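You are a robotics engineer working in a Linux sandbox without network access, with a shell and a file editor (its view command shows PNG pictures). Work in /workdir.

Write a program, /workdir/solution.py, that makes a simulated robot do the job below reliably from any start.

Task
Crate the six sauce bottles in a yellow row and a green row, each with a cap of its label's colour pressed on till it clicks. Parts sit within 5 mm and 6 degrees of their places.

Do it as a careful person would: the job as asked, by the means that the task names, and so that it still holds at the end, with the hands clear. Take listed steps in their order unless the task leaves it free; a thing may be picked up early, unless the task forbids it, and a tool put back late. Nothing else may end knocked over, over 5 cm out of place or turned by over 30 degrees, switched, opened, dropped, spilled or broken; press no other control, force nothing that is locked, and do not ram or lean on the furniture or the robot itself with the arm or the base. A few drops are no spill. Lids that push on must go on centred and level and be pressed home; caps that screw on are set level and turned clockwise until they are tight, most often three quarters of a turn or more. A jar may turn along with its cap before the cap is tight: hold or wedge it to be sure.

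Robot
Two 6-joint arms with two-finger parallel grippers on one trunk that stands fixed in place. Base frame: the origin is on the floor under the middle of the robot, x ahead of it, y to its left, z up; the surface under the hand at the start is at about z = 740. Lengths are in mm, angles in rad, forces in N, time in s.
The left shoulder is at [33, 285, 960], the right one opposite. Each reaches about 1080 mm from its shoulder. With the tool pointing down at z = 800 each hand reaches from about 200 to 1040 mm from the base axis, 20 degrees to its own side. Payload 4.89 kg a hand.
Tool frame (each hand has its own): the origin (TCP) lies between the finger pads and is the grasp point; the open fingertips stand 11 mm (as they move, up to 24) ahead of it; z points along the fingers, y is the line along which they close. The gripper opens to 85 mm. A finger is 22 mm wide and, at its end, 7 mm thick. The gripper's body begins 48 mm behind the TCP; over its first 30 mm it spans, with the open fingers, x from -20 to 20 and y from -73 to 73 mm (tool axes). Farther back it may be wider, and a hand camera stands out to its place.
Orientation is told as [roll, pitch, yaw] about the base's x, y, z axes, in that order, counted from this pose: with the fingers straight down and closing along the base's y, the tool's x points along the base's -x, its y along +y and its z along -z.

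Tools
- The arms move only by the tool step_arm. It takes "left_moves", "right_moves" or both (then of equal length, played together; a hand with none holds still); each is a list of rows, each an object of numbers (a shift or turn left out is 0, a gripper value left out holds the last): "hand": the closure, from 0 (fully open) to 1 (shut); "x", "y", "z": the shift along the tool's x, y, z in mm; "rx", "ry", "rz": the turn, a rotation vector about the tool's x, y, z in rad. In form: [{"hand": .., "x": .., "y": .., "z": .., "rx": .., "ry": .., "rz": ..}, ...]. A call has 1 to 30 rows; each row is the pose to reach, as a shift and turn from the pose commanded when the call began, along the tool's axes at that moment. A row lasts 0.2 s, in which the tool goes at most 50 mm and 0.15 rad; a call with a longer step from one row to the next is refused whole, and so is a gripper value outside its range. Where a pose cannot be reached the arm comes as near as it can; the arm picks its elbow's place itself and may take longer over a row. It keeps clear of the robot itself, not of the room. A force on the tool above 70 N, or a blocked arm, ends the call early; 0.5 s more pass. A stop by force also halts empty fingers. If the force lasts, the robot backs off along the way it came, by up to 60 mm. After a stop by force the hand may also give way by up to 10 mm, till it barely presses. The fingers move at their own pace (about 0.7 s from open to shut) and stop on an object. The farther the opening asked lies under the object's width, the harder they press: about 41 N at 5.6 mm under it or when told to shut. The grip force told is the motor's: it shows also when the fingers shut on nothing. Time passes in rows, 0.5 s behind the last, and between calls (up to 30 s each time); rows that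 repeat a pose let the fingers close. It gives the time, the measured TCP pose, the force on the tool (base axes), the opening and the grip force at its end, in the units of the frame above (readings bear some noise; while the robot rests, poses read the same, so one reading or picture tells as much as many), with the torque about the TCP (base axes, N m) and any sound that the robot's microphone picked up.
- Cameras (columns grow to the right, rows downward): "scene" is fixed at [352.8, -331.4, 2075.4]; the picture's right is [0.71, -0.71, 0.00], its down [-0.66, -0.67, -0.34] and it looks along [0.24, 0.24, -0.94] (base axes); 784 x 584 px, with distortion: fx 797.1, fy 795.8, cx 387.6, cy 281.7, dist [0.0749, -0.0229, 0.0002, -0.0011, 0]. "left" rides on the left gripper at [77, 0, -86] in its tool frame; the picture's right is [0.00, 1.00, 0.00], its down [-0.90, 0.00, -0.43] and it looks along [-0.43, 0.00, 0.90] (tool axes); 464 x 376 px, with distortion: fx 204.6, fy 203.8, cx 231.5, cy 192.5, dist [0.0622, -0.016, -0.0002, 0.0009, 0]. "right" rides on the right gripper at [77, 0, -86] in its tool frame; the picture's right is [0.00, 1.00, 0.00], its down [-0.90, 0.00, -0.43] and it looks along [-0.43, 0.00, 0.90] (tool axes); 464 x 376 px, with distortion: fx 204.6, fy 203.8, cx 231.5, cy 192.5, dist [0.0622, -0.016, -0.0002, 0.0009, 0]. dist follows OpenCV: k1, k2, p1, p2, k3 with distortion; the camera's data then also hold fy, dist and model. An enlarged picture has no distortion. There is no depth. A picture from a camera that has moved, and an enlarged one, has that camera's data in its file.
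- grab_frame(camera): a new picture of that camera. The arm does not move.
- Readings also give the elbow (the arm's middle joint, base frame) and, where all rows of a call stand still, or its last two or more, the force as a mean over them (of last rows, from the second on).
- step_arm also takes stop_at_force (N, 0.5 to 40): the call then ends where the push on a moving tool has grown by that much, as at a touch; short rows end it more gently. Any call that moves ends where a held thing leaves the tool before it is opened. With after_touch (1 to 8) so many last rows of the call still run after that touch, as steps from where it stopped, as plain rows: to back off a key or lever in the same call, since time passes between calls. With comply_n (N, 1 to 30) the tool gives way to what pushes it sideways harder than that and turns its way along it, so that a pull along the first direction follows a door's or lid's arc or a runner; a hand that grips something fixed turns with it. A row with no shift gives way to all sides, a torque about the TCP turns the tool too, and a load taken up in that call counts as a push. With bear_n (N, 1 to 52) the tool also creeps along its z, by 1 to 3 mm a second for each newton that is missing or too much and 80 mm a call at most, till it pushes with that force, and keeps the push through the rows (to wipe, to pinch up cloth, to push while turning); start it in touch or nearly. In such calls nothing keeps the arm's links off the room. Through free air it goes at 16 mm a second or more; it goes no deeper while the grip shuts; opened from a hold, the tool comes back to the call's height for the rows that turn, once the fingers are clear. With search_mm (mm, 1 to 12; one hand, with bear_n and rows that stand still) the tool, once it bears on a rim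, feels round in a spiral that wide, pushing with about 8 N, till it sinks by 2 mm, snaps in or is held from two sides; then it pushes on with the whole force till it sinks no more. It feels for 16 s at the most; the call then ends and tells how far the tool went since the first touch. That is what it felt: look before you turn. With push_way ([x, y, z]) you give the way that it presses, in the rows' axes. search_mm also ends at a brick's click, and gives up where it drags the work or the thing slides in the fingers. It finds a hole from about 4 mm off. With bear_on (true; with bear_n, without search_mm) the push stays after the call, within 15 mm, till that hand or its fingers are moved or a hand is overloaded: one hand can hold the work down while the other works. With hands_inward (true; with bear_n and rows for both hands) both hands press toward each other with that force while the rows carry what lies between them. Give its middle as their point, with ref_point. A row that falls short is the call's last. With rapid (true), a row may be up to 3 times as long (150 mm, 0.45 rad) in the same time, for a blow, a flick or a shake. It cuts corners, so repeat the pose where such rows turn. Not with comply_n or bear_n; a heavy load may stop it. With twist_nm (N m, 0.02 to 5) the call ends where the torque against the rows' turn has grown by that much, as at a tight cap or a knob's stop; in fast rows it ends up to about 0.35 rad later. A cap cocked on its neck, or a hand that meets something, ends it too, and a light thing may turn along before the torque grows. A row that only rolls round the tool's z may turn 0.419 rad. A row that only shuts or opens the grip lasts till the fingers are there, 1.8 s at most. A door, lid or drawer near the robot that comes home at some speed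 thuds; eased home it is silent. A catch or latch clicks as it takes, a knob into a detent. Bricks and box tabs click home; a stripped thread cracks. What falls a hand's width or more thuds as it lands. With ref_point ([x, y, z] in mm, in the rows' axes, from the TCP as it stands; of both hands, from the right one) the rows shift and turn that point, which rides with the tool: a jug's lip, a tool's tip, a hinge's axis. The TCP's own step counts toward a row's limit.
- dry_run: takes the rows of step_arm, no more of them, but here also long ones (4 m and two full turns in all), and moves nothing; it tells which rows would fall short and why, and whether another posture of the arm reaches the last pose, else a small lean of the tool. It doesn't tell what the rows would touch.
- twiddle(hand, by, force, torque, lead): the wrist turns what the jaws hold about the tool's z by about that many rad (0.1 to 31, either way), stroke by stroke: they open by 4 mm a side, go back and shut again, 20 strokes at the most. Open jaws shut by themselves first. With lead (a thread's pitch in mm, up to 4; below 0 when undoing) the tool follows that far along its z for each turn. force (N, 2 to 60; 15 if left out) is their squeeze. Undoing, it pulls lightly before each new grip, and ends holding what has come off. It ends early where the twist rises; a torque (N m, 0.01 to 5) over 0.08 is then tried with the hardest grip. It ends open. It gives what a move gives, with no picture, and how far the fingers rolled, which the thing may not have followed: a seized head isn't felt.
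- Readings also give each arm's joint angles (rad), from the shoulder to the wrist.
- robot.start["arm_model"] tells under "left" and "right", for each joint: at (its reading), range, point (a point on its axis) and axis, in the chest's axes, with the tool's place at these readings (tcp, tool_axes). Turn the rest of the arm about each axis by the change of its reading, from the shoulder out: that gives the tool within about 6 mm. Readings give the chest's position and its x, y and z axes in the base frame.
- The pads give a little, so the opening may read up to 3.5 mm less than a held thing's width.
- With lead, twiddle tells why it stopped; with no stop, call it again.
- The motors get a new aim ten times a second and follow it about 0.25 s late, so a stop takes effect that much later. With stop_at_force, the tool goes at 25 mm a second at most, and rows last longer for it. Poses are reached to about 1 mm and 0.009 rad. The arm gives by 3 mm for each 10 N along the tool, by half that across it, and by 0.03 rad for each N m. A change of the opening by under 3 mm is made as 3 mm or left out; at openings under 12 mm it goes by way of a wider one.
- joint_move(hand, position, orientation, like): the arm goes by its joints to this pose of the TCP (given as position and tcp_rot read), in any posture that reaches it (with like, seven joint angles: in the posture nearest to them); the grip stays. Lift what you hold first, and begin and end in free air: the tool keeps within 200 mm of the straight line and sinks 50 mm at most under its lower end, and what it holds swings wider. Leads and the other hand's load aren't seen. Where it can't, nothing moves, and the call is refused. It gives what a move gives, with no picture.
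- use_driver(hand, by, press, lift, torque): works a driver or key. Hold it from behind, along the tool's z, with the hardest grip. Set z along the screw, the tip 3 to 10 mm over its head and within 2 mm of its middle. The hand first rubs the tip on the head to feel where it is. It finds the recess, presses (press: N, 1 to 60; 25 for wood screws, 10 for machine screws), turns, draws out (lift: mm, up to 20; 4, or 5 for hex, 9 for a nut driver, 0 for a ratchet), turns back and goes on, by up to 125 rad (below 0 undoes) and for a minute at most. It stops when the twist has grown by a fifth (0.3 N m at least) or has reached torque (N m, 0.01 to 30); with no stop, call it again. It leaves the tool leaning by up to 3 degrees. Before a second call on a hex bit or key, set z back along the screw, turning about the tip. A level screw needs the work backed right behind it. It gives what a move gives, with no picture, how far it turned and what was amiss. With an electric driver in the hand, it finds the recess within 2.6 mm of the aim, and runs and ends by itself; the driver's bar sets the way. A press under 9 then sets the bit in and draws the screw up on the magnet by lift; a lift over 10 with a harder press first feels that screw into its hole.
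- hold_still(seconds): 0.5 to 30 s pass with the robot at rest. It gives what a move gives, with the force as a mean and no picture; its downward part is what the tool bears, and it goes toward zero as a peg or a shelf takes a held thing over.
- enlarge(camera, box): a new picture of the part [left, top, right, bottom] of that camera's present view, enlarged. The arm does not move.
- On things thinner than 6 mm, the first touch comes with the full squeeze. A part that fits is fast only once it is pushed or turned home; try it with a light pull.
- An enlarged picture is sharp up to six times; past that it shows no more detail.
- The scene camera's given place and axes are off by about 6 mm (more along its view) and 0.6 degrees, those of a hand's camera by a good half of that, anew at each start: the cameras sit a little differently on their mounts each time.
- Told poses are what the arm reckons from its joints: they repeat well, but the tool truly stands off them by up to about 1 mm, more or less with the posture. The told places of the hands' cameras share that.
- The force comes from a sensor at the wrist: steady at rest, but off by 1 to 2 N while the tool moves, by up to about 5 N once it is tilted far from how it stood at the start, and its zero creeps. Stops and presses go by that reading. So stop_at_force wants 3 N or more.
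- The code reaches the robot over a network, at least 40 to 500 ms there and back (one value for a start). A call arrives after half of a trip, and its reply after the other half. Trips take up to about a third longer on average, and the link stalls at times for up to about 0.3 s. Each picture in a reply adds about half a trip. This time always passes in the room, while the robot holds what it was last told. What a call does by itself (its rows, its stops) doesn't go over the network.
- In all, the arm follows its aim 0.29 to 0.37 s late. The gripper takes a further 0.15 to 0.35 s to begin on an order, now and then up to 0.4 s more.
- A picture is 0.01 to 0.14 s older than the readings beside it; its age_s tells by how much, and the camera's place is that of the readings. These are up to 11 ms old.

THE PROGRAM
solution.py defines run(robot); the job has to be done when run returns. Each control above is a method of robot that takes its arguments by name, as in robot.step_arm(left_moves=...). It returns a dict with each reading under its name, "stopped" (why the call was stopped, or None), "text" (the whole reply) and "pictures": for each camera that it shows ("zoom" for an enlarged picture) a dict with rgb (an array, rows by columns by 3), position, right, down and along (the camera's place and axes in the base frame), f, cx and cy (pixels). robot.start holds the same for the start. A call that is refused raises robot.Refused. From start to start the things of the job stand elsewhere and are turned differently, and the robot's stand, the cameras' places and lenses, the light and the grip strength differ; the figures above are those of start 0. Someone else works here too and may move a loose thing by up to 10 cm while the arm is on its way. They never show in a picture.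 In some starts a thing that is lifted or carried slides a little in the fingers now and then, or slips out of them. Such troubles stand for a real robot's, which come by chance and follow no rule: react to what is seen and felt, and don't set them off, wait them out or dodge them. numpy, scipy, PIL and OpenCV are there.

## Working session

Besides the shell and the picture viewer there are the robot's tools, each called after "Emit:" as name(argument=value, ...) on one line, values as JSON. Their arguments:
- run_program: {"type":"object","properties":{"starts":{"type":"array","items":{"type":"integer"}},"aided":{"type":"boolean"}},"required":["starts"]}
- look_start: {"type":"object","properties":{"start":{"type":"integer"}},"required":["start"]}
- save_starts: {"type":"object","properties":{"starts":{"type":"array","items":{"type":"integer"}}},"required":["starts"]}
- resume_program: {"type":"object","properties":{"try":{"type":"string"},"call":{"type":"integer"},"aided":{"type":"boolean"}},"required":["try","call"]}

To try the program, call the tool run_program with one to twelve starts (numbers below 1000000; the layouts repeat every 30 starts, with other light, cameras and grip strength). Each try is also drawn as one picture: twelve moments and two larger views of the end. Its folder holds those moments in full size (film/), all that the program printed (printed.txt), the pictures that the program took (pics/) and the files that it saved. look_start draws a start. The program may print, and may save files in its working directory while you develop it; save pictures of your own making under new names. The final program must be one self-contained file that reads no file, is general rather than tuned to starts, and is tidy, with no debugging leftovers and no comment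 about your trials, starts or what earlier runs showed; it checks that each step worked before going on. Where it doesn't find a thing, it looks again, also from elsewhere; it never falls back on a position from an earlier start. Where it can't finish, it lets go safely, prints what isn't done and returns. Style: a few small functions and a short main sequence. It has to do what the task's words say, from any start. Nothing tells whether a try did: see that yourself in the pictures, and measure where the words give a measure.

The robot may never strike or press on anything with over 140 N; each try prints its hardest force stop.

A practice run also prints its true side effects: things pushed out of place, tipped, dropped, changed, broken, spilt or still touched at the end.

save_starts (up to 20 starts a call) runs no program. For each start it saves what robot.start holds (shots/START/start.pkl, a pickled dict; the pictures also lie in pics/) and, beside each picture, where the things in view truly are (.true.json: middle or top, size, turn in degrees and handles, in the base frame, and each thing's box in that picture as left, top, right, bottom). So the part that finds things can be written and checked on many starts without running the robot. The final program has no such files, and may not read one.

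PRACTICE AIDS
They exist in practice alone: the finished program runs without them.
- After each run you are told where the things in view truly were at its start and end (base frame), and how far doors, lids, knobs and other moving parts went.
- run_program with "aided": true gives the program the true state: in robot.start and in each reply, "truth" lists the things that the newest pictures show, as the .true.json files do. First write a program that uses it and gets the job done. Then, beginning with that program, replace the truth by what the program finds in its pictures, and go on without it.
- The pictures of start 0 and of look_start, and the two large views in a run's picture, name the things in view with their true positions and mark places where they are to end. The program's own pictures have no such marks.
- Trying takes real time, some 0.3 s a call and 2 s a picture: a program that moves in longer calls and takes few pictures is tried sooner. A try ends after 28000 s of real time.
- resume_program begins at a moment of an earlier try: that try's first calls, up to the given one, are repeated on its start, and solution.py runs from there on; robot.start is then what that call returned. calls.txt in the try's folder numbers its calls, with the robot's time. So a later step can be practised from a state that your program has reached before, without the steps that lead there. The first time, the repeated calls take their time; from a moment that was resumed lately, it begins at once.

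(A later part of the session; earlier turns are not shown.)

```bash
cd /workdir && cat build.sh && wc -l parts/* && cat parts/a_head.py parts/b_view.py parts/c_fit.py
```

```text
cd /workdir; if [ "$1" = final ]; then cat parts/[a-f]_*.py > solution.py; else cat parts/[a-f]_*.py parts/z_dev.py > solution.py; fi; python -c "import solution"; wc -l solution.py
   41 parts/a_head.py
   45 parts/b_view.py
  176 parts/c_fit.py
   87 parts/d_survey.py
  217 parts/e_hand.py
  306 parts/f_job.py
  155 parts/mech.py
   41 parts/z_dev.py
 1068 total
"""Crates six sauce bottles in a green and a yellow row and presses a matching cap on each.

The work follows the leaflet on the table: green bottles in the back row, their caps, then the
yellow bottles in the front row and their caps. Everything is found with the hand cameras.
Lengths are in mm, angles in rad, forces in N; places are in the robot's base frame.
"""
from collections import Counter
from dataclasses import dataclass, field

import cv2
import numpy as np
from scipy.optimize import least_squares
from scipy.spatial.transform import Rotation

TABLE = 740.0
UP = np.array([0.0, 0.0, 1.0])
CRATE_SIZE = np.array([116.5, 69.5, 82.0])       # half length, half width, height
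CRATE_FLOOR, CELL_PITCH = TABLE + 8, 66.0
LEAFLET_HALF_WIDTH, LEAFLET_HEIGHT = 210.0, 265.0


class Setback(Exception):
    """A step did not go as it should."""


def turn(angle):
    return Rotation.from_euler("z", angle).as_matrix()


def placed(points, pose):
    """Points of a thing that stands on the table at pose (x, y, yaw), in the base frame."""
    return np.asarray(points, float) @ turn(pose[2]).T + [pose[0], pose[1], TABLE]


def relative(points, pose):
    """Points of the base frame, in the frame of a thing that stands at this pose."""
    return (np.asarray(points, float) - [pose[0], pose[1], TABLE]) @ turn(pose[2])


def distance(a, b):
    return np.hypot(a[0] - b[0], a[1] - b[1])


# ---------------------------------------------------------------- pictures

# Mixes of log red, green and blue. Their steps across an edge change little with the light.
BRIGHT = np.array([1, 1, 1]) / 3
PAINT = np.array([-0.6, 1.2, -0.6])     # green and yellow against table, crate and sauce
GREEN = np.array([-1.0, 0.6, 0.4])      # green against yellow
FROST = np.array([-1.0, 0.5, 0.8])      # a bottle's mouth against what lies round it
WOOD = np.array([1.5, 0.0, -1.5])       # the crate against the table, the table against paper


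class View:
    """An enlarged picture of a hand camera, with that camera's mounting error (mm, mrad)."""

    def __init__(self, picture, error):
        self.picture, self.error = picture, error
        self.log = cv2.GaussianBlur(np.log(picture["rgb"].astype(np.float32) + 15), (0, 0), 0.8)

    def camera(self, error=None):
        error = self.error if error is None else error
        axes = np.column_stack([self.picture[k] for k in ("right", "down", "along")])
        return (self.picture["position"] + axes @ error[:3],
                axes @ Rotation.from_rotvec(error[3:] / 1000).as_matrix())

    def project(self, points, error=None):
        return project(points, *self.camera(error), self.picture)

    def shows(self, points):
        """Whether these points lie well inside the picture and out of glare."""
        pixels = self.project(points)
        inside = ((pixels > 12) & (pixels < np.array(self.log.shape[1::-1]) - 12)).all(axis=-1)
        column, row = (pixels * inside[..., None]).astype(int).T
        return inside & (self.picture["rgb"][row, column].min(axis=-1) < 200)


def project(points, position, axes, lens):
    seen = (points - position) @ axes
    return seen[..., :2] / np.maximum(seen[..., 2:], 1) * lens["f"] + [lens["cx"], lens["cy"]]


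def sample(image, pixels):
    """The image's values at these pixels (rows by columns by 2); NaN outside the picture."""
    return cv2.remap(image, pixels.astype(np.float32), None, cv2.INTER_LINEAR,
                     borderMode=cv2.BORDER_CONSTANT, borderValue=(np.nan,) * 3)


# ---------------------------------------------------------------- the things and their outlines
# An outline is a pair: short strokes (two points each) and, for each stroke, the colour mix
# that a picture has more of on its left than on its right.

def strokes(points, mix):
    points = np.asarray(points, float)
    return np.stack([points[:-1], points[1:]], axis=1), np.tile(mix, (len(points) - 1, 1))


def arc(radius, z, first, last, mix):
    """Part of a level circle; the angles are in degrees from the side that faces the camera."""
    angles = np.radians(np.arange(first, last + 1, 8))
    return strokes([(radius * np.cos(a), radius * np.sin(a), z) for a in angles], mix)


def joined(*outlines):
    return tuple(np.concatenate(part) for part in zip(*outlines))


def crate_outline():
    """The top edges of the crate's end walls, handles, dividers and sides, in its own frame."""
    across = [(96.7, 55, 80.5, -BRIGHT), (107.4, 55, 80.5, WOOD), (117, 35, 78, WOOD),
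              (35.4, 52, 58.5, BRIGHT), (30.6, 52, 58.5, -BRIGHT)]
    along = [(90, 63.5, 71, -BRIGHT), (90, 70.5, 70.5, WOOD), (85, 2.4, 58.5, BRIGHT)]
    ends, mixes = joined(*[strokes(np.linspace((u, -v, z), (u, v, z), 13), mix) for u, v, z, mix in across],
                         *[strokes(np.linspace((u, v, z), (-u, v, z), 19), mix) for u, v, z, mix in along])
    return joined((ends, mixes), (ends * [-1, -1, 1], mixes))


CRATE_ENDS, CRATE_MIXES = crate_outline()
LABEL_TOP = arc(28.7, 99, -56, 56, -PAINT)
LABEL = joined(LABEL_TOP, arc(28.7, 29, -48, 48, PAINT),
               strokes(np.linspace((8, 27.6, 32), (8, 27.6, 90), 9), PAINT),
               strokes(np.linspace((8, -27.6, 90), (8, -27.6, 32), 9), PAINT))
MOUTH = joined(arc(8.8, 180, 0, 360, -FROST), arc(12.7, 179, 112, 248, FROST), arc(13.7, 174, -64, 64, FROST))
NECK = joined(MOUTH, LABEL_TOP)
CAP_RIM = joined(arc(17.8, 15, 96, 264, PAINT), arc(17.5, 0, -80, 80, PAINT))


@dataclass(eq=False)
class Kind:
    name: str
    outline: tuple
    radius: float
    height: float
    grip_width: float
    grip_height: float      # where the fingers hold it, over its foot
    grip_ahead: float       # how far that point lies ahead of the TCP
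    seat: float             # its foot's height once it is set in place
    carry: float            # the TCP's height while it is carried


BOTTLE = Kind("bottle", LABEL, 28.5, 180, 27, 174, 8, CRATE_FLOOR, 1138)
CAP = Kind("cap", CAP_RIM, 18, 16.4, 35.5, 11, 15, CRATE_FLOOR + 168.5, 1000)


@dataclass(eq=False)
class Thing:
    kind: Kind
    colour: str
    xy: np.ndarray


# ---------------------------------------------------------------- fitting outlines to pictures

def facing(view, ends, feet):
    """The strokes of a round thing with its foot at each of these places, turned to the camera."""
    away = view.camera()[0] - feet
    heading = np.exp(1j * np.arctan2(away[..., 1], away[..., 0]))[..., None, None]
    turned = (ends[..., 0] + 1j * ends[..., 1]) * heading
    return np.stack(np.broadcast_arrays(turned.real, turned.imag, ends[..., 2]), axis=-1) + feet[..., None, None, :]


def middles_and_normals(ends):
    along = ends[..., 1, :] - ends[..., 0, :]
    return ends.mean(axis=-2), along[..., ::-1] * [1, -1] / np.linalg.norm(along, axis=-1)[..., None]


def contrast(view, pixels, normals, mixes, gap):
    step = sample(view.log, pixels + gap * normals) - sample(view.log, pixels - gap * normals)
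    return np.nan_to_num((step * mixes).sum(axis=-1))


def match(view, ends, mixes, gap=2.0):
    """How well an outline shows (1 at best), for each placing of its strokes' ends in pixels."""
    ends = ends.reshape(-1, *ends.shape[-3:])
    return np.tanh(contrast(view, *middles_and_normals(ends), mixes, gap) / 0.08).mean(axis=-1)


def search(view, ends, mixes, reach, step):
    """How well an outline shows at best when shifted over the table, and that shift."""
    ticks = np.arange(-reach, reach + step, step)
    shifts = np.array([(x, y, 0) for x in ticks for y in ticks])
    pixel = np.linalg.norm(ends.mean(axis=(0, 1)) - view.camera()[0]) / view.picture["f"]
    scores = match(view, view.project(ends + shifts[:, None, None]), mixes, max(0.7 * step / pixel, 1.5))
    return scores.max(), shifts[scores.argmax()]


def nearest_edges(view, ends, mixes, reach):
    """For each stroke: the strongest edge pixel across it, its normal and its weight."""
    middles, normals = middles_and_normals(ends)
    offsets = np.arange(-reach, reach + 0.1, 0.25)[:, None]
    strength = contrast(view, middles + offsets[..., None] * normals, normals, mixes, 0.8)
    strength *= np.exp(-(offsets / reach) ** 2 / 2)
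    best = strength.argmax(axis=0)
    weights = np.clip(strength.max(axis=0) / 0.06, 0, 1) * (best > 0) * (best < len(offsets) - 1)
    return middles + offsets[best] * normals, normals, weights


def refine(model, values, spreads):
    """Adjusts values, which may be off by spreads, till the model's outlines lie on the edges.

    The model gives (view, stroke ends in pixels, mixes) for each view. Returns (match, values).
    """
    start = values = np.array(values, float)
    for reach in (6, 4, 3, 2.5):
        edges = [nearest_edges(*seen, reach) for seen in model(values)]

        def misfit(trial):
            gaps = [((ends.mean(axis=1) - pixels) * normals).sum(axis=1) * weights
                    for (_, ends, _), (pixels, normals, weights) in zip(model(trial), edges)]
            return np.concatenate([*gaps, (trial - start) / spreads])

        values = least_squares(misfit, values, loss="soft_l1", f_scale=reach / 6, x_scale=spreads).x
    return np.mean([match(*seen) for seen in model(values)]), values


def locate(view, outline, foot, reach):
    """How well a round, upright thing shows near where its foot should be, and where that is."""
    ends, mixes = outline
    foot = foot + search(view, facing(view, ends, foot), mixes, reach, 1.0)[1]
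    ends = facing(view, ends, foot)
    score, shift = refine(lambda d: [(view, view.project(ends + [*d, 0]), mixes)], [0, 0], [3, 3])
    return score, foot + [*shift, 0]


def locate_held_bottle(view, foot):
    """The same for a bottle in the fingers, which may have slid down or tilted in them."""
    ends, mixes = joined(MOUTH, LABEL)
    lever = 1 - ends[..., 2:] / BOTTLE.grip_height
    ends = facing(view, ends, foot)

    def model(d):
        return [(view, view.project(ends + d[:3] + lever * [*d[3:], 0]), mixes)]

    trials = [np.array([0, 0, z, x, y]) for z in range(-18, 3, 2) for x in range(-8, 9, 2) for y in range(-8, 9, 2)]
    rough = trials[match(view, np.array([model(d)[0][1] for d in trials]), mixes, 3).argmax()]
    score, d = refine(model, rough, [1, 1, 4, 3, 3])
    return score, foot + d[:3] + [*d[3:], 0]


def fit_crate(views, pose):
    """How well the crate shows, and its pose, very near the one given."""
    return refine(lambda p: [(view, view.project(placed(CRATE_ENDS, p)), CRATE_MIXES) for view in views],
                  pose, [5, 5, 0.05])


def calibrate(views, pose):
    """Fits the crate's pose and the mounting error of a camera that saw it from several sides."""
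    def model(values):
        return [(view, view.project(placed(CRATE_ENDS, values[:3]), values[3:]), CRATE_MIXES) for view in views]

    def apparent(view):
        turned = [pose + [0, 0, yaw] for yaw in np.radians([-3, -1.5, 0, 1.5, 3])]
        found = [search(view, placed(CRATE_ENDS, p), CRATE_MIXES, 16, 2) for p in turned]
        best = np.argmax([score for score, _ in found])
        return view.project(placed(CRATE_ENDS, turned[best] + found[best][1]))

    def misfit(values):
        return np.r_[np.ravel([ends for _, ends, _ in model(values)] - seen) / 10, values[3:] / 4]

    seen = np.array([apparent(view) for view in views])
    rough = least_squares(misfit, np.r_[pose, np.zeros(6)], loss="soft_l1").x
    return refine(model, rough, [5, 5, 0.05, 5, 5, 5, 5, 5, 5])
```

```bash
cd /workdir && cat parts/d_survey.py parts/e_hand.py
```

```text
# ---------------------------------------------------------------- finding things on the table

GRID_STEP = 3.0
GRID = np.stack(np.meshgrid(np.arange(180, 1020, GRID_STEP), np.arange(-660, 660, GRID_STEP), TABLE,
                            indexing="ij"), axis=-1)[:, :, 0]


def relief(views, mix, height):
    """A map of the fine detail that all views show at this height over the table."""
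    maps = []
    for view in views:
        level = view.log @ np.float32(mix)
        detail = np.tanh((level - cv2.GaussianBlur(level, (0, 0), 6)) / 0.1)
        maps.append(sample(detail, view.project(GRID + height * UP)))
    return np.nansum(maps, axis=0) / (np.isfinite(maps).sum(axis=0) + 1)


def best_pose(layers, yaws):
    """The score and (x, y, yaw) at which patterns (functions of own x, y) fit their maps best."""
    x, y = GRID_STEP * np.mgrid[-100:101, -100:101]
    trials = []
    for yaw in yaws:
        u, v = x * np.cos(yaw) + y * np.sin(yaw), y * np.cos(yaw) - x * np.sin(yaw)
        score = 0
        for flat, pattern in layers:
            kernel = pattern(u, v)
            score += cv2.filter2D(flat, -1, kernel / np.abs(kernel).sum(), borderType=cv2.BORDER_CONSTANT)
        trials.append((score.max(), *GRID.reshape(-1, 3)[score.argmax(), :2], yaw))
    return max(trials)[0], np.array(max(trials)[1:])


def find_crate(views):
    """How well the crate shows, and its rough pose, from the bright tops of walls and dividers."""
    def ridge(offset, width):
        return (1 - (offset / width) ** 2) * np.exp(-(offset / width) ** 2 / 2)

    def dividers(u, v):
        return ridge(v, 4) * (abs(u) < 90) + ridge(abs(u) - CELL_PITCH / 2, 4) * (abs(v) < 58)

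    def walls(u, v):
        return ridge(abs(v) - 67, 5) * (abs(u) < 100) + ridge(abs(u) - 103, 7) * (abs(v) < 65)

    layers = [(relief(views, BRIGHT, 59), dividers), (relief(views, BRIGHT, 75), walls)]
    return best_pose(layers, np.radians(np.arange(-90, 90, 3)))


def find_leaflet(views, crate):
    """How well the standing leaflet's front edge shows, and the pose of its middle."""
    def edge(u, v):
        beyond = abs(v) - LEAFLET_HALF_WIDTH
        return -u * np.exp(-(u / 5) ** 2 / 2) * np.select([beyond < 0, beyond < 80], [1, -1.5])

    off_crate = (abs(relative(GRID, crate)) > CRATE_SIZE + 30).any(axis=-1)
    return best_pose([(relief(views, WOOD - BRIGHT, 0) * off_crate, edge)], np.radians(np.arange(-30, 31, 1.5)))


def evidence(views, kind, feet, gap=2.0, mix=PAINT, thinning=1):
    """For each place, how well the views agree that the painted part of such a thing is there."""
    ends, mixes = (part[::thinning] for part in kind.outline)
    mixes = np.sign(mixes @ PAINT)[:, None] * mix
    total, weight = np.zeros(len(feet)), np.full(len(feet), 0.5)
    for view in views:
        seen = view.shows(feet + ends[..., 2].mean() * UP)
        if kind is BOTTLE:      # from straight above, the shoulder hides the label
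            seen &= np.linalg.norm((view.camera()[0] - feet)[:, :2], axis=1) > 70
        if seen.any():
            total[seen] += match(view, view.project(facing(view, ends, feet[seen])), mixes, gap)
            weight[seen] += 1
    return total / weight


def find_loose(views, kind, count, feet):
    """Up to so many things of a kind, sought at these places, the clearest first."""
    around = np.mgrid[-6:7:2, -6:7:2, 0:1].reshape(3, -1).T
    rough = evidence(views, kind, feet, gap=4, thinning=3)
    found = []
    for _ in range(count + 6):
        near = feet[rough.argmax()] + around
        rough[np.linalg.norm(feet - near.mean(axis=0), axis=1) < 1.9 * kind.radius] = -1
        fine = evidence(views, kind, near)
        if fine.max() > 0.4:
            found.append((fine.max(), *near[fine.argmax()]))
    feet = np.array(sorted(found, reverse=True)[:count]).reshape(-1, 4)[:, 1:]
    return [Thing(kind, "green" if green > 0 else "yellow", foot[:2])
            for foot, green in zip(feet, evidence(views, kind, feet, mix=GREEN))]


# ---------------------------------------------------------------- the arms

POINTING_DOWN = np.diag([-1.0, 1.0, -1.0])
TRAVEL_HEIGHT = 1000.0      # an empty hand clears the bottles here
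READY_OPENING = 50.0
STRETCH = 805.0             # how far from the shoulder the wrist is sent at most


def orientation(yaw, lean=0.0):
    """The tool's axes: pointing down, turned by yaw, with the fingers leaning forward."""
    return Rotation.from_euler("ZY", [yaw, -lean]).as_matrix() @ POINTING_DOWN


def row(shift, rotation=(0, 0, 0)):
    return dict(zip(("x", "y", "z", "rx", "ry", "rz"), map(float, (*shift, *rotation))))


def eased(count):
    return (1 - np.cos(np.linspace(0, np.pi, count + 1)))[:, None] / 2


class Hand:
    def __init__(self, robot, name):
        self.robot, self.name, self.reply = robot, name, robot.start
        self.side = 1 if name == "left" else -1
        self.shoulder = np.array([60, 420 * self.side, 960.0])
        self.lens = robot.start["pictures"][name]
        self.error, self.clicked = np.zeros(6), False
        position, axes = self.pose()
        camera, camera_axes = View(self.lens, self.error).camera()
        self.mount = axes.T @ (camera - position), axes.T @ camera_axes

    def read(self, what):
        return np.array(self.reply[f"{self.name}_{what}"])

    def pose(self):
        return self.read("position"), Rotation.from_euler("xyz", self.read("tcp_rot")).as_matrix() @ POINTING_DOWN

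    def point(self, offset):
        """Where a point that rides with the tool is now."""
        position, axes = self.pose()
        return position + axes @ offset

    def bearing(self, xy):
        return np.arctan2(xy[1] - self.shoulder[1], xy[0] - self.shoulder[0])

    def wrist(self, position, axes):
        """Where the wrist is for this pose of the tool, and how far the arm stretches for it."""
        reach = position - 242 * axes[:, 2] - self.shoulder
        heading = np.arctan2(reach[1], reach[0]) + self.side * np.arcsin(138 / max(np.hypot(*reach[:2]), 139))
        outward = turn(heading)[:, 0]
        link = np.cross(axes[:, 2], np.cross(UP, outward))
        reach -= 100 * link / np.linalg.norm(link)
        return reach + self.shoulder, np.hypot(reach @ outward, reach[2])

    def step(self, rows, **options):
        self.reply = self.robot.step_arm(**{f"{self.name}_moves": rows}, **options)
        self.clicked |= "snap" in str(self.reply.get("heard"))
        return self.reply["stopped"]

    def path(self, goal, yaw, lean):
        """Rows to a pose, on a curve that keeps near the robot and so away from the leaflet."""
        position, axes = self.pose()
        yaw_now = np.arctan2(-axes[0, 1], axes[1, 1])
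        lean_now = np.arcsin(axes[:, 2] @ turn(yaw_now)[:, 0])
        near, far = sorted([position, np.array(goal, float)], key=lambda p: p[0])
        via = np.array([near[0], far[1], (near[2] + far[2]) / 2])
        for count in range(1, 200):
            t = eased(count)
            points = (1 - t) ** 2 * position + 2 * t * (1 - t) * via + t ** 2 * goal
            angles = (1 - t) * [yaw_now, lean_now] + t * [yaw, lean]
            if all(np.linalg.norm(np.diff(values, axis=0), axis=1).max() < most
                   for values, most in ((points, 47), (angles, 0.135))):
                break
        return [row((point - position) @ axes, Rotation.from_matrix(axes.T @ orientation(*angle)).as_rotvec())
                for point, angle in zip(points[1:], angles[1:])]

    def go(self, goal, yaw=0.0, lean=0.0):
        for _ in range(4):
            rows = self.path(goal, yaw, lean)
            if self.step(rows if len(rows) <= 30 else rows[:20]) or len(rows) <= 30:
                break
        if np.linalg.norm(self.pose()[0] - goal) > 8:
            raise Setback(f"the {self.name} hand did not get where it was sent")

    def shift(self, by, pace=45, **options):
        """Moves in a straight line, by at most pace in a row; tells why it stopped, if it did."""
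        by = np.asarray(by, float) @ self.pose()[1]
        return self.step([row(t * by) for t in eased(int(1.57 * np.linalg.norm(by) / pace) + 1)[1:]], **options)

    def rise_to(self, height):
        if self.pose()[0][2] < height - 2:
            self.shift((height - self.pose()[0][2]) * UP)

    def grip(self, opening):
        self.step([{"hand": 1 - opening / 85}])

    def park(self):
        place = np.array([400, 400 * self.side, 1150.0])
        if np.linalg.norm(self.pose()[0] - place) > 10:
            self.rise_to(TRAVEL_HEIGHT)
            self.go(place)

    def view(self, box):
        reply = self.robot.enlarge(camera=self.name, box=[int(edge) for edge in box])
        return View(reply["pictures"]["zoom"], self.error)

    def view_of(self, foot, radius, low, high):
        """An enlarged picture of the space round this foot point, between two heights over it."""
        corners = foot + np.array([(x, y, z) for x in (-radius, radius) for y in (-radius, radius)
                                   for z in (low, high)]) @ self.level_axes().T
        pixels = project(corners, self.point(self.mount[0]), self.pose()[1] @ self.mount[1], self.lens)
        size = np.array(self.lens["rgb"].shape[1::-1])
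        return self.view([*np.clip(pixels.min(axis=0), 0, size - 40), *np.clip(pixels.max(axis=0), 40, size - 1)])

    def level_axes(self):
        axes = self.pose()[1]
        return turn(np.arctan2(-axes[0, 1], axes[1, 1]))


# ---------------------------------------------------------------- planning a grip

# Balls (x, y, z, radius in the tool's frame) that cover the open fingers, gripper and camera.
HAND_BALLS = np.array([(0, side * y, z, radius) for side in (1, -1)
                       for y, z, radius in [(30, 8, 12), (37, -14, 15), (44, -36, 19), (48, -60, 22)]]
                      + [(0, 0, -75, 36), (0, 0, -110, 40), (0, 0, -150, 42), (0, 0, -195, 45), (0, 0, -242, 55),
                         (83, 0, -99, 26), (55, 0, -115, 15), (-42, 0, -125, 20)], float)
CYLINDERS = {BOTTLE: [(28.5, 125), (23, 145), (18, 192)], CAP: [(18, 16)]}      # radius, height


@dataclass
class Cell:
    colour: str
    offset: tuple
    holds: list = field(default_factory=list)
    pressed: bool = False

    def needs(self):
        return (BOTTLE, CAP, None)[len(self.holds)]


@dataclass
class Scene:
    crate: np.ndarray = None
    leaflet: np.ndarray = None
    cells: list = field(default_factory=list)
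    loose: list = field(default_factory=list)

    def place(self, cell, kind):
        """Where the foot of such a thing belongs in this cell."""
        return np.r_[placed([*cell.offset, 0], self.crate)[:2], kind.seat]

    def wanted(self, things):
        """How many of each kind and colour the cells still need beyond these things."""
        needed = Counter((kind, cell.colour) for cell in self.cells for kind in (BOTTLE, CAP) if kind not in cell.holds)
        return needed - Counter((thing.kind, thing.colour) for thing in things)

    def gaps(self, points, things):
        """How far each point is from the crate, the leaflet and these things."""
        gaps = [np.linalg.norm(np.maximum(abs(relative(points, self.crate)) - CRATE_SIZE, 0), axis=1)]
        if self.leaflet is not None:
            u, v, z = relative(points, self.leaflet).T
            gaps.append(np.max([0.451 * z - 0.892 * u, abs(v) - LEAFLET_HALF_WIDTH, z - LEAFLET_HEIGHT], axis=0))
        for thing in things:
            apart = np.linalg.norm(points[:, :2] - thing.xy, axis=1)
            gaps += [np.hypot(np.maximum(apart - radius, 0), np.maximum(points[:, 2] - TABLE - height, 0))
                     for radius, height in CYLINDERS[thing.kind]]
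        return np.min(gaps, axis=0)


@dataclass
class Plan:
    merit: float
    hand: Hand
    thing: Thing
    lean: float
    pick_yaw: float
    place_yaw: float
    held: np.ndarray = None     # while the thing is gripped: its foot, in the tool's frame


def grip_position(kind, foot, axes):
    return foot + kind.grip_height * UP - kind.grip_ahead * axes[:, 2]


def best_yaw(hand, kind, foot, lean, scene, others):
    """The merit and yaw of the grip at this place that leaves the hand most room."""
    choices = [(-np.inf, 0.0)]
    for twist in np.radians(np.arange(-135, 136, 15)):
        yaw = hand.bearing(foot) + twist
        axes = orientation(yaw, lean)
        position = grip_position(kind, foot, axes)
        if abs(yaw) < 2.9 and hand.wrist(np.r_[position[:2], kind.carry], axes)[1] < STRETCH:
            balls = np.vstack([position + HAND_BALLS[:, :3] @ axes.T, hand.wrist(position, axes)[0]])
            room = (scene.gaps(balls, others) - np.r_[HAND_BALLS[:, 3], 60]).min()
            if room > 0:
                choices.append((min(room, 20) - 3 * abs(twist), yaw))
    return max(choices)


def choose_plan(hands, scene, cell, kind):
    """Which loose thing goes to this cell, with which hand and how."""
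    crated = [Thing(BOTTLE, c.colour, scene.place(c, BOTTLE)[:2]) for c in scene.cells if c.holds and c is not cell]
    plans = []
    for thing in [t for t in scene.loose if t.kind is kind and t.colour == cell.colour]:
        others = crated + [t for t in scene.loose if t is not thing]
        waiting = [Thing(BOTTLE, cell.colour, scene.place(cell, BOTTLE)[:2])] if cell.holds else []
        for hand in [h for h in hands if h.side * thing.xy[1] > -220]:
            for lean in np.radians([0, 4, 8, 12, 16, 24, 32]):
                pick = best_yaw(hand, kind, np.r_[thing.xy, TABLE], lean, scene, others + waiting)
                place = best_yaw(hand, kind, scene.place(cell, kind), lean, scene, others)
                merit = pick[0] + place[0] - 15 * lean + hand.side * thing.xy[1] / 100
                if np.isfinite(merit):
                    plans.append(Plan(merit, hand, thing, lean, pick[1], place[1]))
    return max(plans, key=lambda plan: plan.merit, default=None)
```

```bash
cd /workdir && cat parts/f_job.py parts/z_dev.py
```

```text
# ---------------------------------------------------------------- looking over the table

SURVEY_HEIGHT = 1175.0
SURVEY_STOPS = [(510, 100, 0.0), (690, 100, 0.17), (690, -100, 0.17), (510, -100, 0.0)]     # x, y, lean
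SURVEY_TILES = [(0, 0, 270, 220), (194, 0, 464, 220)]
SURVEY_SHIFTS = [(0, 0), (70, 40), (-70, -45), (35, -40)]


def survey(hands, attempt):
    """Views of the whole table from both hands side by side; each attempt looks from elsewhere."""
    views, (dx, dy) = [], SURVEY_SHIFTS[attempt % len(SURVEY_SHIFTS)]
    for x, y, lean in SURVEY_STOPS:
        paths = [hand.path([x + dx, y + dy + 210 * hand.side, SURVEY_HEIGHT], 0.0, lean) for hand in hands]
        count = max(map(len, paths))
        left, right = (path + path[-1:] * (count - len(path)) for path in paths)
        reply = hands[0].robot.step_arm(left_moves=left, right_moves=right)
        for hand in hands:
            hand.reply = reply
            views += [hand.view(tile) for tile in SURVEY_TILES]
    return views


def crate_view(hand, scene):
    return hand.view_of(np.r_[scene.crate[:2], TABLE], 125, 60, 82)


def measure_crate(hands, scene):
    """Looks at the crate from several sides with each camera, which also calibrates it."""
    poses = []
    for hand, other in zip(hands, hands[::-1]):
        other.park()
        views = []
        for twist, ahead in [(-1.2, -15), (0, -35), (0, 45), (1.2, -15)]:
            yaw = hand.bearing(scene.crate) + twist
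            hand.go(placed([ahead, 0, TRAVEL_HEIGHT - TABLE], [*scene.crate[:2], yaw]), yaw)
            views.append(crate_view(hand, scene))
        score, values = calibrate(views, scene.crate)
        if score < 0.65:
            raise Setback("the crate is not where it seemed to be")
        hand.error[:] = values[3:]
        poses.append(values[:3])
    if distance(*poses) > 5:
        raise Setback("the crate has moved")
    scene.crate = np.mean(poses, axis=0)


def find_supplies(views, scene):
    """The loose bottles and caps that these views show."""
    found, feet = [], GRID[::2, ::2].reshape(-1, 3)
    for kind in (BOTTLE, CAP):
        count = sum(kind not in cell.holds for cell in scene.cells)
        found += find_loose(views, kind, count, feet[scene.gaps(feet, found) > kind.radius - 6])
    return found


def follow_crate(views, scene):
    """Updates the crate's pose if these views show it better elsewhere."""
    rough = find_crate(views)[1]
    rough[2] += np.pi * np.round((scene.crate[2] - rough[2]) / np.pi)
    (here, _), (there, pose) = fit_crate(views, scene.crate), fit_crate(views, rough)
    if there > here + 0.05:
        scene.crate = pose


def take_stock(hands, scene, attempt, views=()):
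    """Finds the loose things anew, and looks again from elsewhere while any is missing."""
    views = list(views)
    for extra in range(3):
        if extra or not views:
            park(hands)
            views += survey(hands, attempt + extra)
            follow_crate(views, scene)
        found = find_supplies(views, scene)
        if not scene.wanted(found):
            break
    for thing in scene.loose:       # one that was seen before may only be hidden now
        if scene.wanted(found)[thing.kind, thing.colour] and all(distance(thing.xy, t.xy) > 30 for t in found):
            found.append(thing)
    scene.loose = found


def explore(hands, scene):
    """Finds the crate, the leaflet and the loose things, and gives each cell its colour."""
    for attempt in range(4):
        views = survey(hands, attempt)
        scene.crate = find_crate(views)[1]
        try:
            measure_crate(hands, scene)
            break
        except Setback as setback:
            print(f"Looking again: {setback}.")
            park(hands)
    else:
        raise Setback("the crate was not found")
    score, leaflet = find_leaflet(views, scene.crate)
    scene.leaflet = leaflet if score > 0.1 else None
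    back = 1 if turn(scene.crate[2])[0, 1] > 0 else -1
    for colour, side in (("green", back), ("yellow", -back)):
        cells = [Cell(colour, (CELL_PITCH * u, CELL_PITCH * side / 2)) for u in (-1, 0, 1)]
        scene.cells += sorted(cells, key=lambda cell: -scene.place(cell, BOTTLE)[0])
    take_stock(hands, scene, attempt, views)


def park(hands):
    for hand in sorted(hands, key=lambda hand: hand.pose()[0][2]):
        hand.park()


# ---------------------------------------------------------------- the steps

def sight(hand, outline, foot, reach, complaint):
    """Where the foot of a thing is, seen close up; if it does not show, seen from higher up."""
    radius, heights = np.linalg.norm(outline[0][..., :2], axis=-1).max(), outline[0][..., 2]
    for margin in (5, 25):
        view = hand.view_of(foot, radius + reach + margin, heights.min(), heights.max())
        score, seen = locate(view, outline, foot, reach)
        if score > 0.45:
            return seen, view
        hand.shift(20 * UP)
    raise Setback(complaint)


def check_grip(hand, kind):
    if abs(hand.read("opening") - kind.grip_width) > 4:
        raise Setback("it is not in the fingers")


def pick(plan):
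    """Grips the thing on the table, once two looks agree on where it stands."""
    hand, thing, kind = plan.hand, plan.thing, plan.thing.kind
    axes = orientation(plan.pick_yaw, plan.lean)
    foot = np.r_[thing.xy, TABLE]
    hand.go(np.r_[grip_position(kind, foot, axes)[:2], TRAVEL_HEIGHT], plan.pick_yaw, plan.lean)
    hand.grip(READY_OPENING)
    first, _ = sight(hand, kind.outline, foot, 10, "it is not where it was")
    hand.shift(grip_position(kind, first, axes) + 45 * UP - hand.pose()[0])
    foot, view = sight(hand, kind.outline, first, 8, "it has moved")
    if distance(first, foot) > 3:
        raise Setback("it has moved")
    if evidence([view], kind, foot[None], mix=GREEN)[0] * (1 if thing.colour == "green" else -1) < -0.45:
        raise Setback("it has the other colour")
    if hand.shift(grip_position(kind, foot, axes) - hand.pose()[0], pace=15, stop_at_force=8):
        raise Setback("the fingers met something")
    hand.grip(0)
    check_grip(hand, kind)
    position, axes = hand.pose()
    thing.xy, plan.held = foot[:2], (foot - position) @ axes * [1, 0, 1]


def carry(plan, place, yaw):
    """Lifts the held thing clear of all others and brings it over this place."""
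    hand, kind = plan.hand, plan.thing.kind
    hand.shift(30 * UP)
    check_grip(hand, kind)
    hand.rise_to(kind.carry)
    check_grip(hand, kind)
    hand.go(np.r_[(place - orientation(yaw, plan.lean) @ plan.held)[:2], kind.carry], yaw, plan.lean)
    check_grip(hand, kind)


def let_go(plan):
    plan.hand.grip(READY_OPENING)
    plan.held = None
    plan.hand.shift(50 * UP)


def set_down(plan, foot):
    plan.hand.shift(foot + 28 * UP - plan.hand.point(plan.held))
    plan.hand.shift(-36 * UP, pace=5, stop_at_force=5)
    let_go(plan)


def free_hand(plan):
    """After a setback: what the hand still holds goes back to where it was taken."""
    if plan.held is not None and plan.hand.read("opening") > 10:
        foot = np.r_[plan.thing.xy, TABLE]
        carry(plan, foot, plan.pick_yaw)
        set_down(plan, foot)
    plan.hand.grip(READY_OPENING)
    plan.hand.rise_to(TRAVEL_HEIGHT)


def lower_bottle(hand, held, place):
    """Lowers the held bottle into a cell till it stands; tells whether it got to the floor."""
    hand.shift(place + 92 * UP - hand.point(held))
    check_grip(hand, BOTTLE)
    foot = hand.point(held)
    score, seen = locate_held_bottle(hand.view_of(foot, 32, 0, 190), foot)
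    slip = seen - foot if score > 0.3 else np.zeros(3)
    hand.shift((place - foot - slip) * [1, 1, 0])
    touched = hand.shift(-104 * UP, stop_at_force=7)
    check_grip(hand, BOTTLE)
    return bool(touched) and hand.point(held)[2] + slip[2] < place[2] + 20


def crate_bottle(plan, scene, cell):
    hand = plan.hand
    score, pose = fit_crate([crate_view(hand, scene)], scene.crate)
    if score < 0.25 or distance(pose, scene.crate) > 4:
        raise Setback("the crate has moved")
    scene.crate = pose
    place = scene.place(cell, BOTTLE)
    for u, v in [(0, 0), (0, 0), (2, 2), (-2, -2), (2, -2), (-2, 2)]:
        if lower_bottle(hand, plan.held, place + turn(scene.crate[2]) @ [u, v, 0]):
            break
        hand.shift(15 * UP)
    else:
        raise Setback("it does not go into the cell")
    let_go(plan)
    cell.holds.append(BOTTLE)
    sight(hand, NECK, place, 4, "it does not show in the cell")


def lower_cap(hand, held, bottle):
    """Sets the held cap on the bottle's neck; tells whether it went over the mouth."""
    seat = (CAP.seat - BOTTLE.seat) * UP
    hand.shift(bottle + seat + 65 * UP - hand.point(held))
    bottle, _ = sight(hand, NECK, bottle, 4, "no open bottle shows in the cell")
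    hand.shift(bottle + seat + 24 * UP - hand.point(held))
    touched = hand.shift(-32 * UP, pace=4, stop_at_force=5)
    check_grip(hand, CAP)
    return bool(touched) and hand.point(held)[2] < CAP.seat + 8


def press_cap(hand, cap, lean):
    """Presses on the middle of a cap with the shut fingertips; tells whether it sank home."""
    tip = np.array([11.0 if lean else 0.0, 0, 24])
    down = [float(part) for part in -UP @ hand.pose()[1]]
    hand.grip(0)
    hand.shift(cap + (CAP.height + 8) * UP - hand.point(tip))
    hand.shift(-14 * UP, pace=2, stop_at_force=5)
    touch = hand.point(tip)[2]
    for force in (30, 50):
        hand.step([row([0, 0, 0])] * 7, bear_n=force, push_way=down)
        sunk = touch - hand.point(tip)[2] > 1.0
        if sunk and hand.clicked:
            break
    hand.shift(65 * UP)
    return sunk or hand.clicked


def cap_bottle(plan, scene, cell):
    hand = plan.hand
    hand.clicked = False
    for _ in range(3):
        if lower_cap(hand, plan.held, scene.place(cell, BOTTLE)):
            break
        hand.shift(15 * UP)
    else:
        raise Setback("it does not go over the mouth")
    cap = np.r_[hand.point(plan.held)[:2], CAP.seat]
    let_go(plan)
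    for _ in range(3):
        cap, _ = sight(hand, CAP.outline, cap, 5, "it is not on the bottle")
        if cell.pressed:
            break
        cell.pressed = press_cap(hand, cap, plan.lean)
    cell.holds.append(CAP)


def fill(hands, scene, cell, kind):
    """Brings a bottle or a cap of the right colour to this cell, and tries again after setbacks."""
    for attempt in range(1, 5):
        plan = choose_plan(hands, scene, cell, kind)
        if plan is None:
            return
        hands[plan.hand is hands[0]].park()
        try:
            pick(plan)
            carry(plan, scene.place(cell, kind), plan.place_yaw)
            (crate_bottle if kind is BOTTLE else cap_bottle)(plan, scene, cell)
            scene.loose.remove(plan.thing)
            plan.hand.rise_to(TRAVEL_HEIGHT)
        except Setback as setback:
            print(f"Setback with a {cell.colour} {kind.name}: {setback}.")
            free_hand(plan)
            take_stock(hands, scene, attempt)
        if kind in cell.holds:
            return


def fill_crate(hands, scene):
    for colour in ("green", "yellow"):
        for kind in (BOTTLE, CAP):
            for cell in scene.cells:
                if cell.colour == colour and cell.needs() is kind:
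                    fill(hands, scene, cell, kind)


def run(robot):
    hands, scene = [Hand(robot, "left"), Hand(robot, "right")], Scene()
    try:
        explore(hands, scene)
        fill_crate(hands, scene)
        if scene.wanted([]):
            take_stock(hands, scene, attempt=1)
            fill_crate(hands, scene)
        park(hands)
    except (Setback, robot.Refused) as trouble:
        print(f"Not finished: {trouble}.")
    for cell in scene.cells:
        if not cell.pressed:
            lack = f"has no {cell.needs().name}" if cell.needs() else "has a cap that did not click"
            print(f"Not done: a cell of the {cell.colour} row {lack}.")


# ======== development logging
import inspect, pickle, traceback
LOG = []
def _caller():
    return [f.function for f in inspect.stack(0)[2:8] if f.function not in ('shift', 'go', 'grip', 'view_of', 'rise_to', '<listcomp>', '<genexpr>', 'wrap')]
_step, _view, _run = Hand.step, Hand.view, run
def step(s, rows, **kw):
    r = _step(s, rows, **kw)
    print('   ', _caller()[0], s.name[0], s.reply['time_s'], s.read('position'), s.read('tcp_rot'), 'F', s.read('ft_force'), 'o', s.read('opening'), s.read('finger_force'), kw.get('bear_n', ''), (r or '')[:50], s.reply.get('heard', ''))
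    return r
SEEN = []
def view(s, box):
    r = s.robot.enlarge(camera=s.name, box=[int(e) for e in box]); p = r['pictures']['zoom']; T = r.get('truth', [])
    LOG.append(dict(hand=s.name, pic=dict(p, rgb=cv2.imencode('.png', p['rgb'])[1]), pose=s.pose(), opening=s.read('opening'), tag=_caller()[:2], truth=T, error=s.error.copy(), time=s.reply['time_s']))
    return View(p, s.error)
Hand.step, Hand.view = step, view
def _wrap(name, show):
    f = globals()[name]
    def wrap(*a, **k):
        r = f(*a, **k); print('  ', name, show(r, *a)); return r
    globals()[name] = wrap
def _true(foot, name):
    T = [t for t in LOG[-1]['truth'] if name in t['name']]
    if not T: return ''
    t = min(T, key=lambda t: np.linalg.norm(foot - [*t['centre'][:2], t['foot_top_z'][0]]))
    return 'true %s %s tilt %s err %s' % (t['centre'], t['foot_top_z'], t['tilt'], (foot[:2] - t['centre'][:2]).round(1))
_wrap('locate', lambda r, v, o, *a: '#%d %.2f %s %s' % (len(LOG) - 1, r[0], r[1].round(1), _true(r[1], 'cap' if o is CAP_RIM else 'sauce')))
_wrap('locate_held_bottle', lambda r, v, f: '#%d %.2f slip %s %s' % (len(LOG) - 1, r[0], (r[1] - f).round(1), _true(r[1], 'sauce')))
for _n in ('fit_crate', 'calibrate', 'find_crate', 'find_leaflet'):
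    _wrap(_n, lambda r, *a: '%.2f %s %s' % (r[0], r[1].round(2), [(t['centre'], t['yaw']) for t in LOG[-1]['truth'] if 'crate' in t['name']]))
_wrap('find_supplies', lambda r, v, s: (s.wanted(r) and 'INCOMPLETE', [(t.colour[0] + t.kind.name[0], *t.xy.round().tolist()) for t in r]))
_wrap('choose_plan', lambda p, h, s, c, k: 'NOPLAN' if p is None else 'PLAN %s %s %s -> %s %s merit %.0f lean %.2f yaws %.2f %.2f' % (c.colour, k.name, p.thing.xy, s.place(c, k).round(1), p.hand.name, p.merit, p.lean, p.pick_yaw, p.place_yaw))
def run(robot):
    np.set_printoptions(suppress=True, linewidth=200)
    try: _run(robot)
    except Exception: print(traceback.format_exc())
    finally:
        print('.\n' + ' ' * 3000)
        pickle.dump((LOG, {k: v for k, v in robot.start.items() if k != 'pictures'}, {}), open('log.pkl', 'wb'))
```

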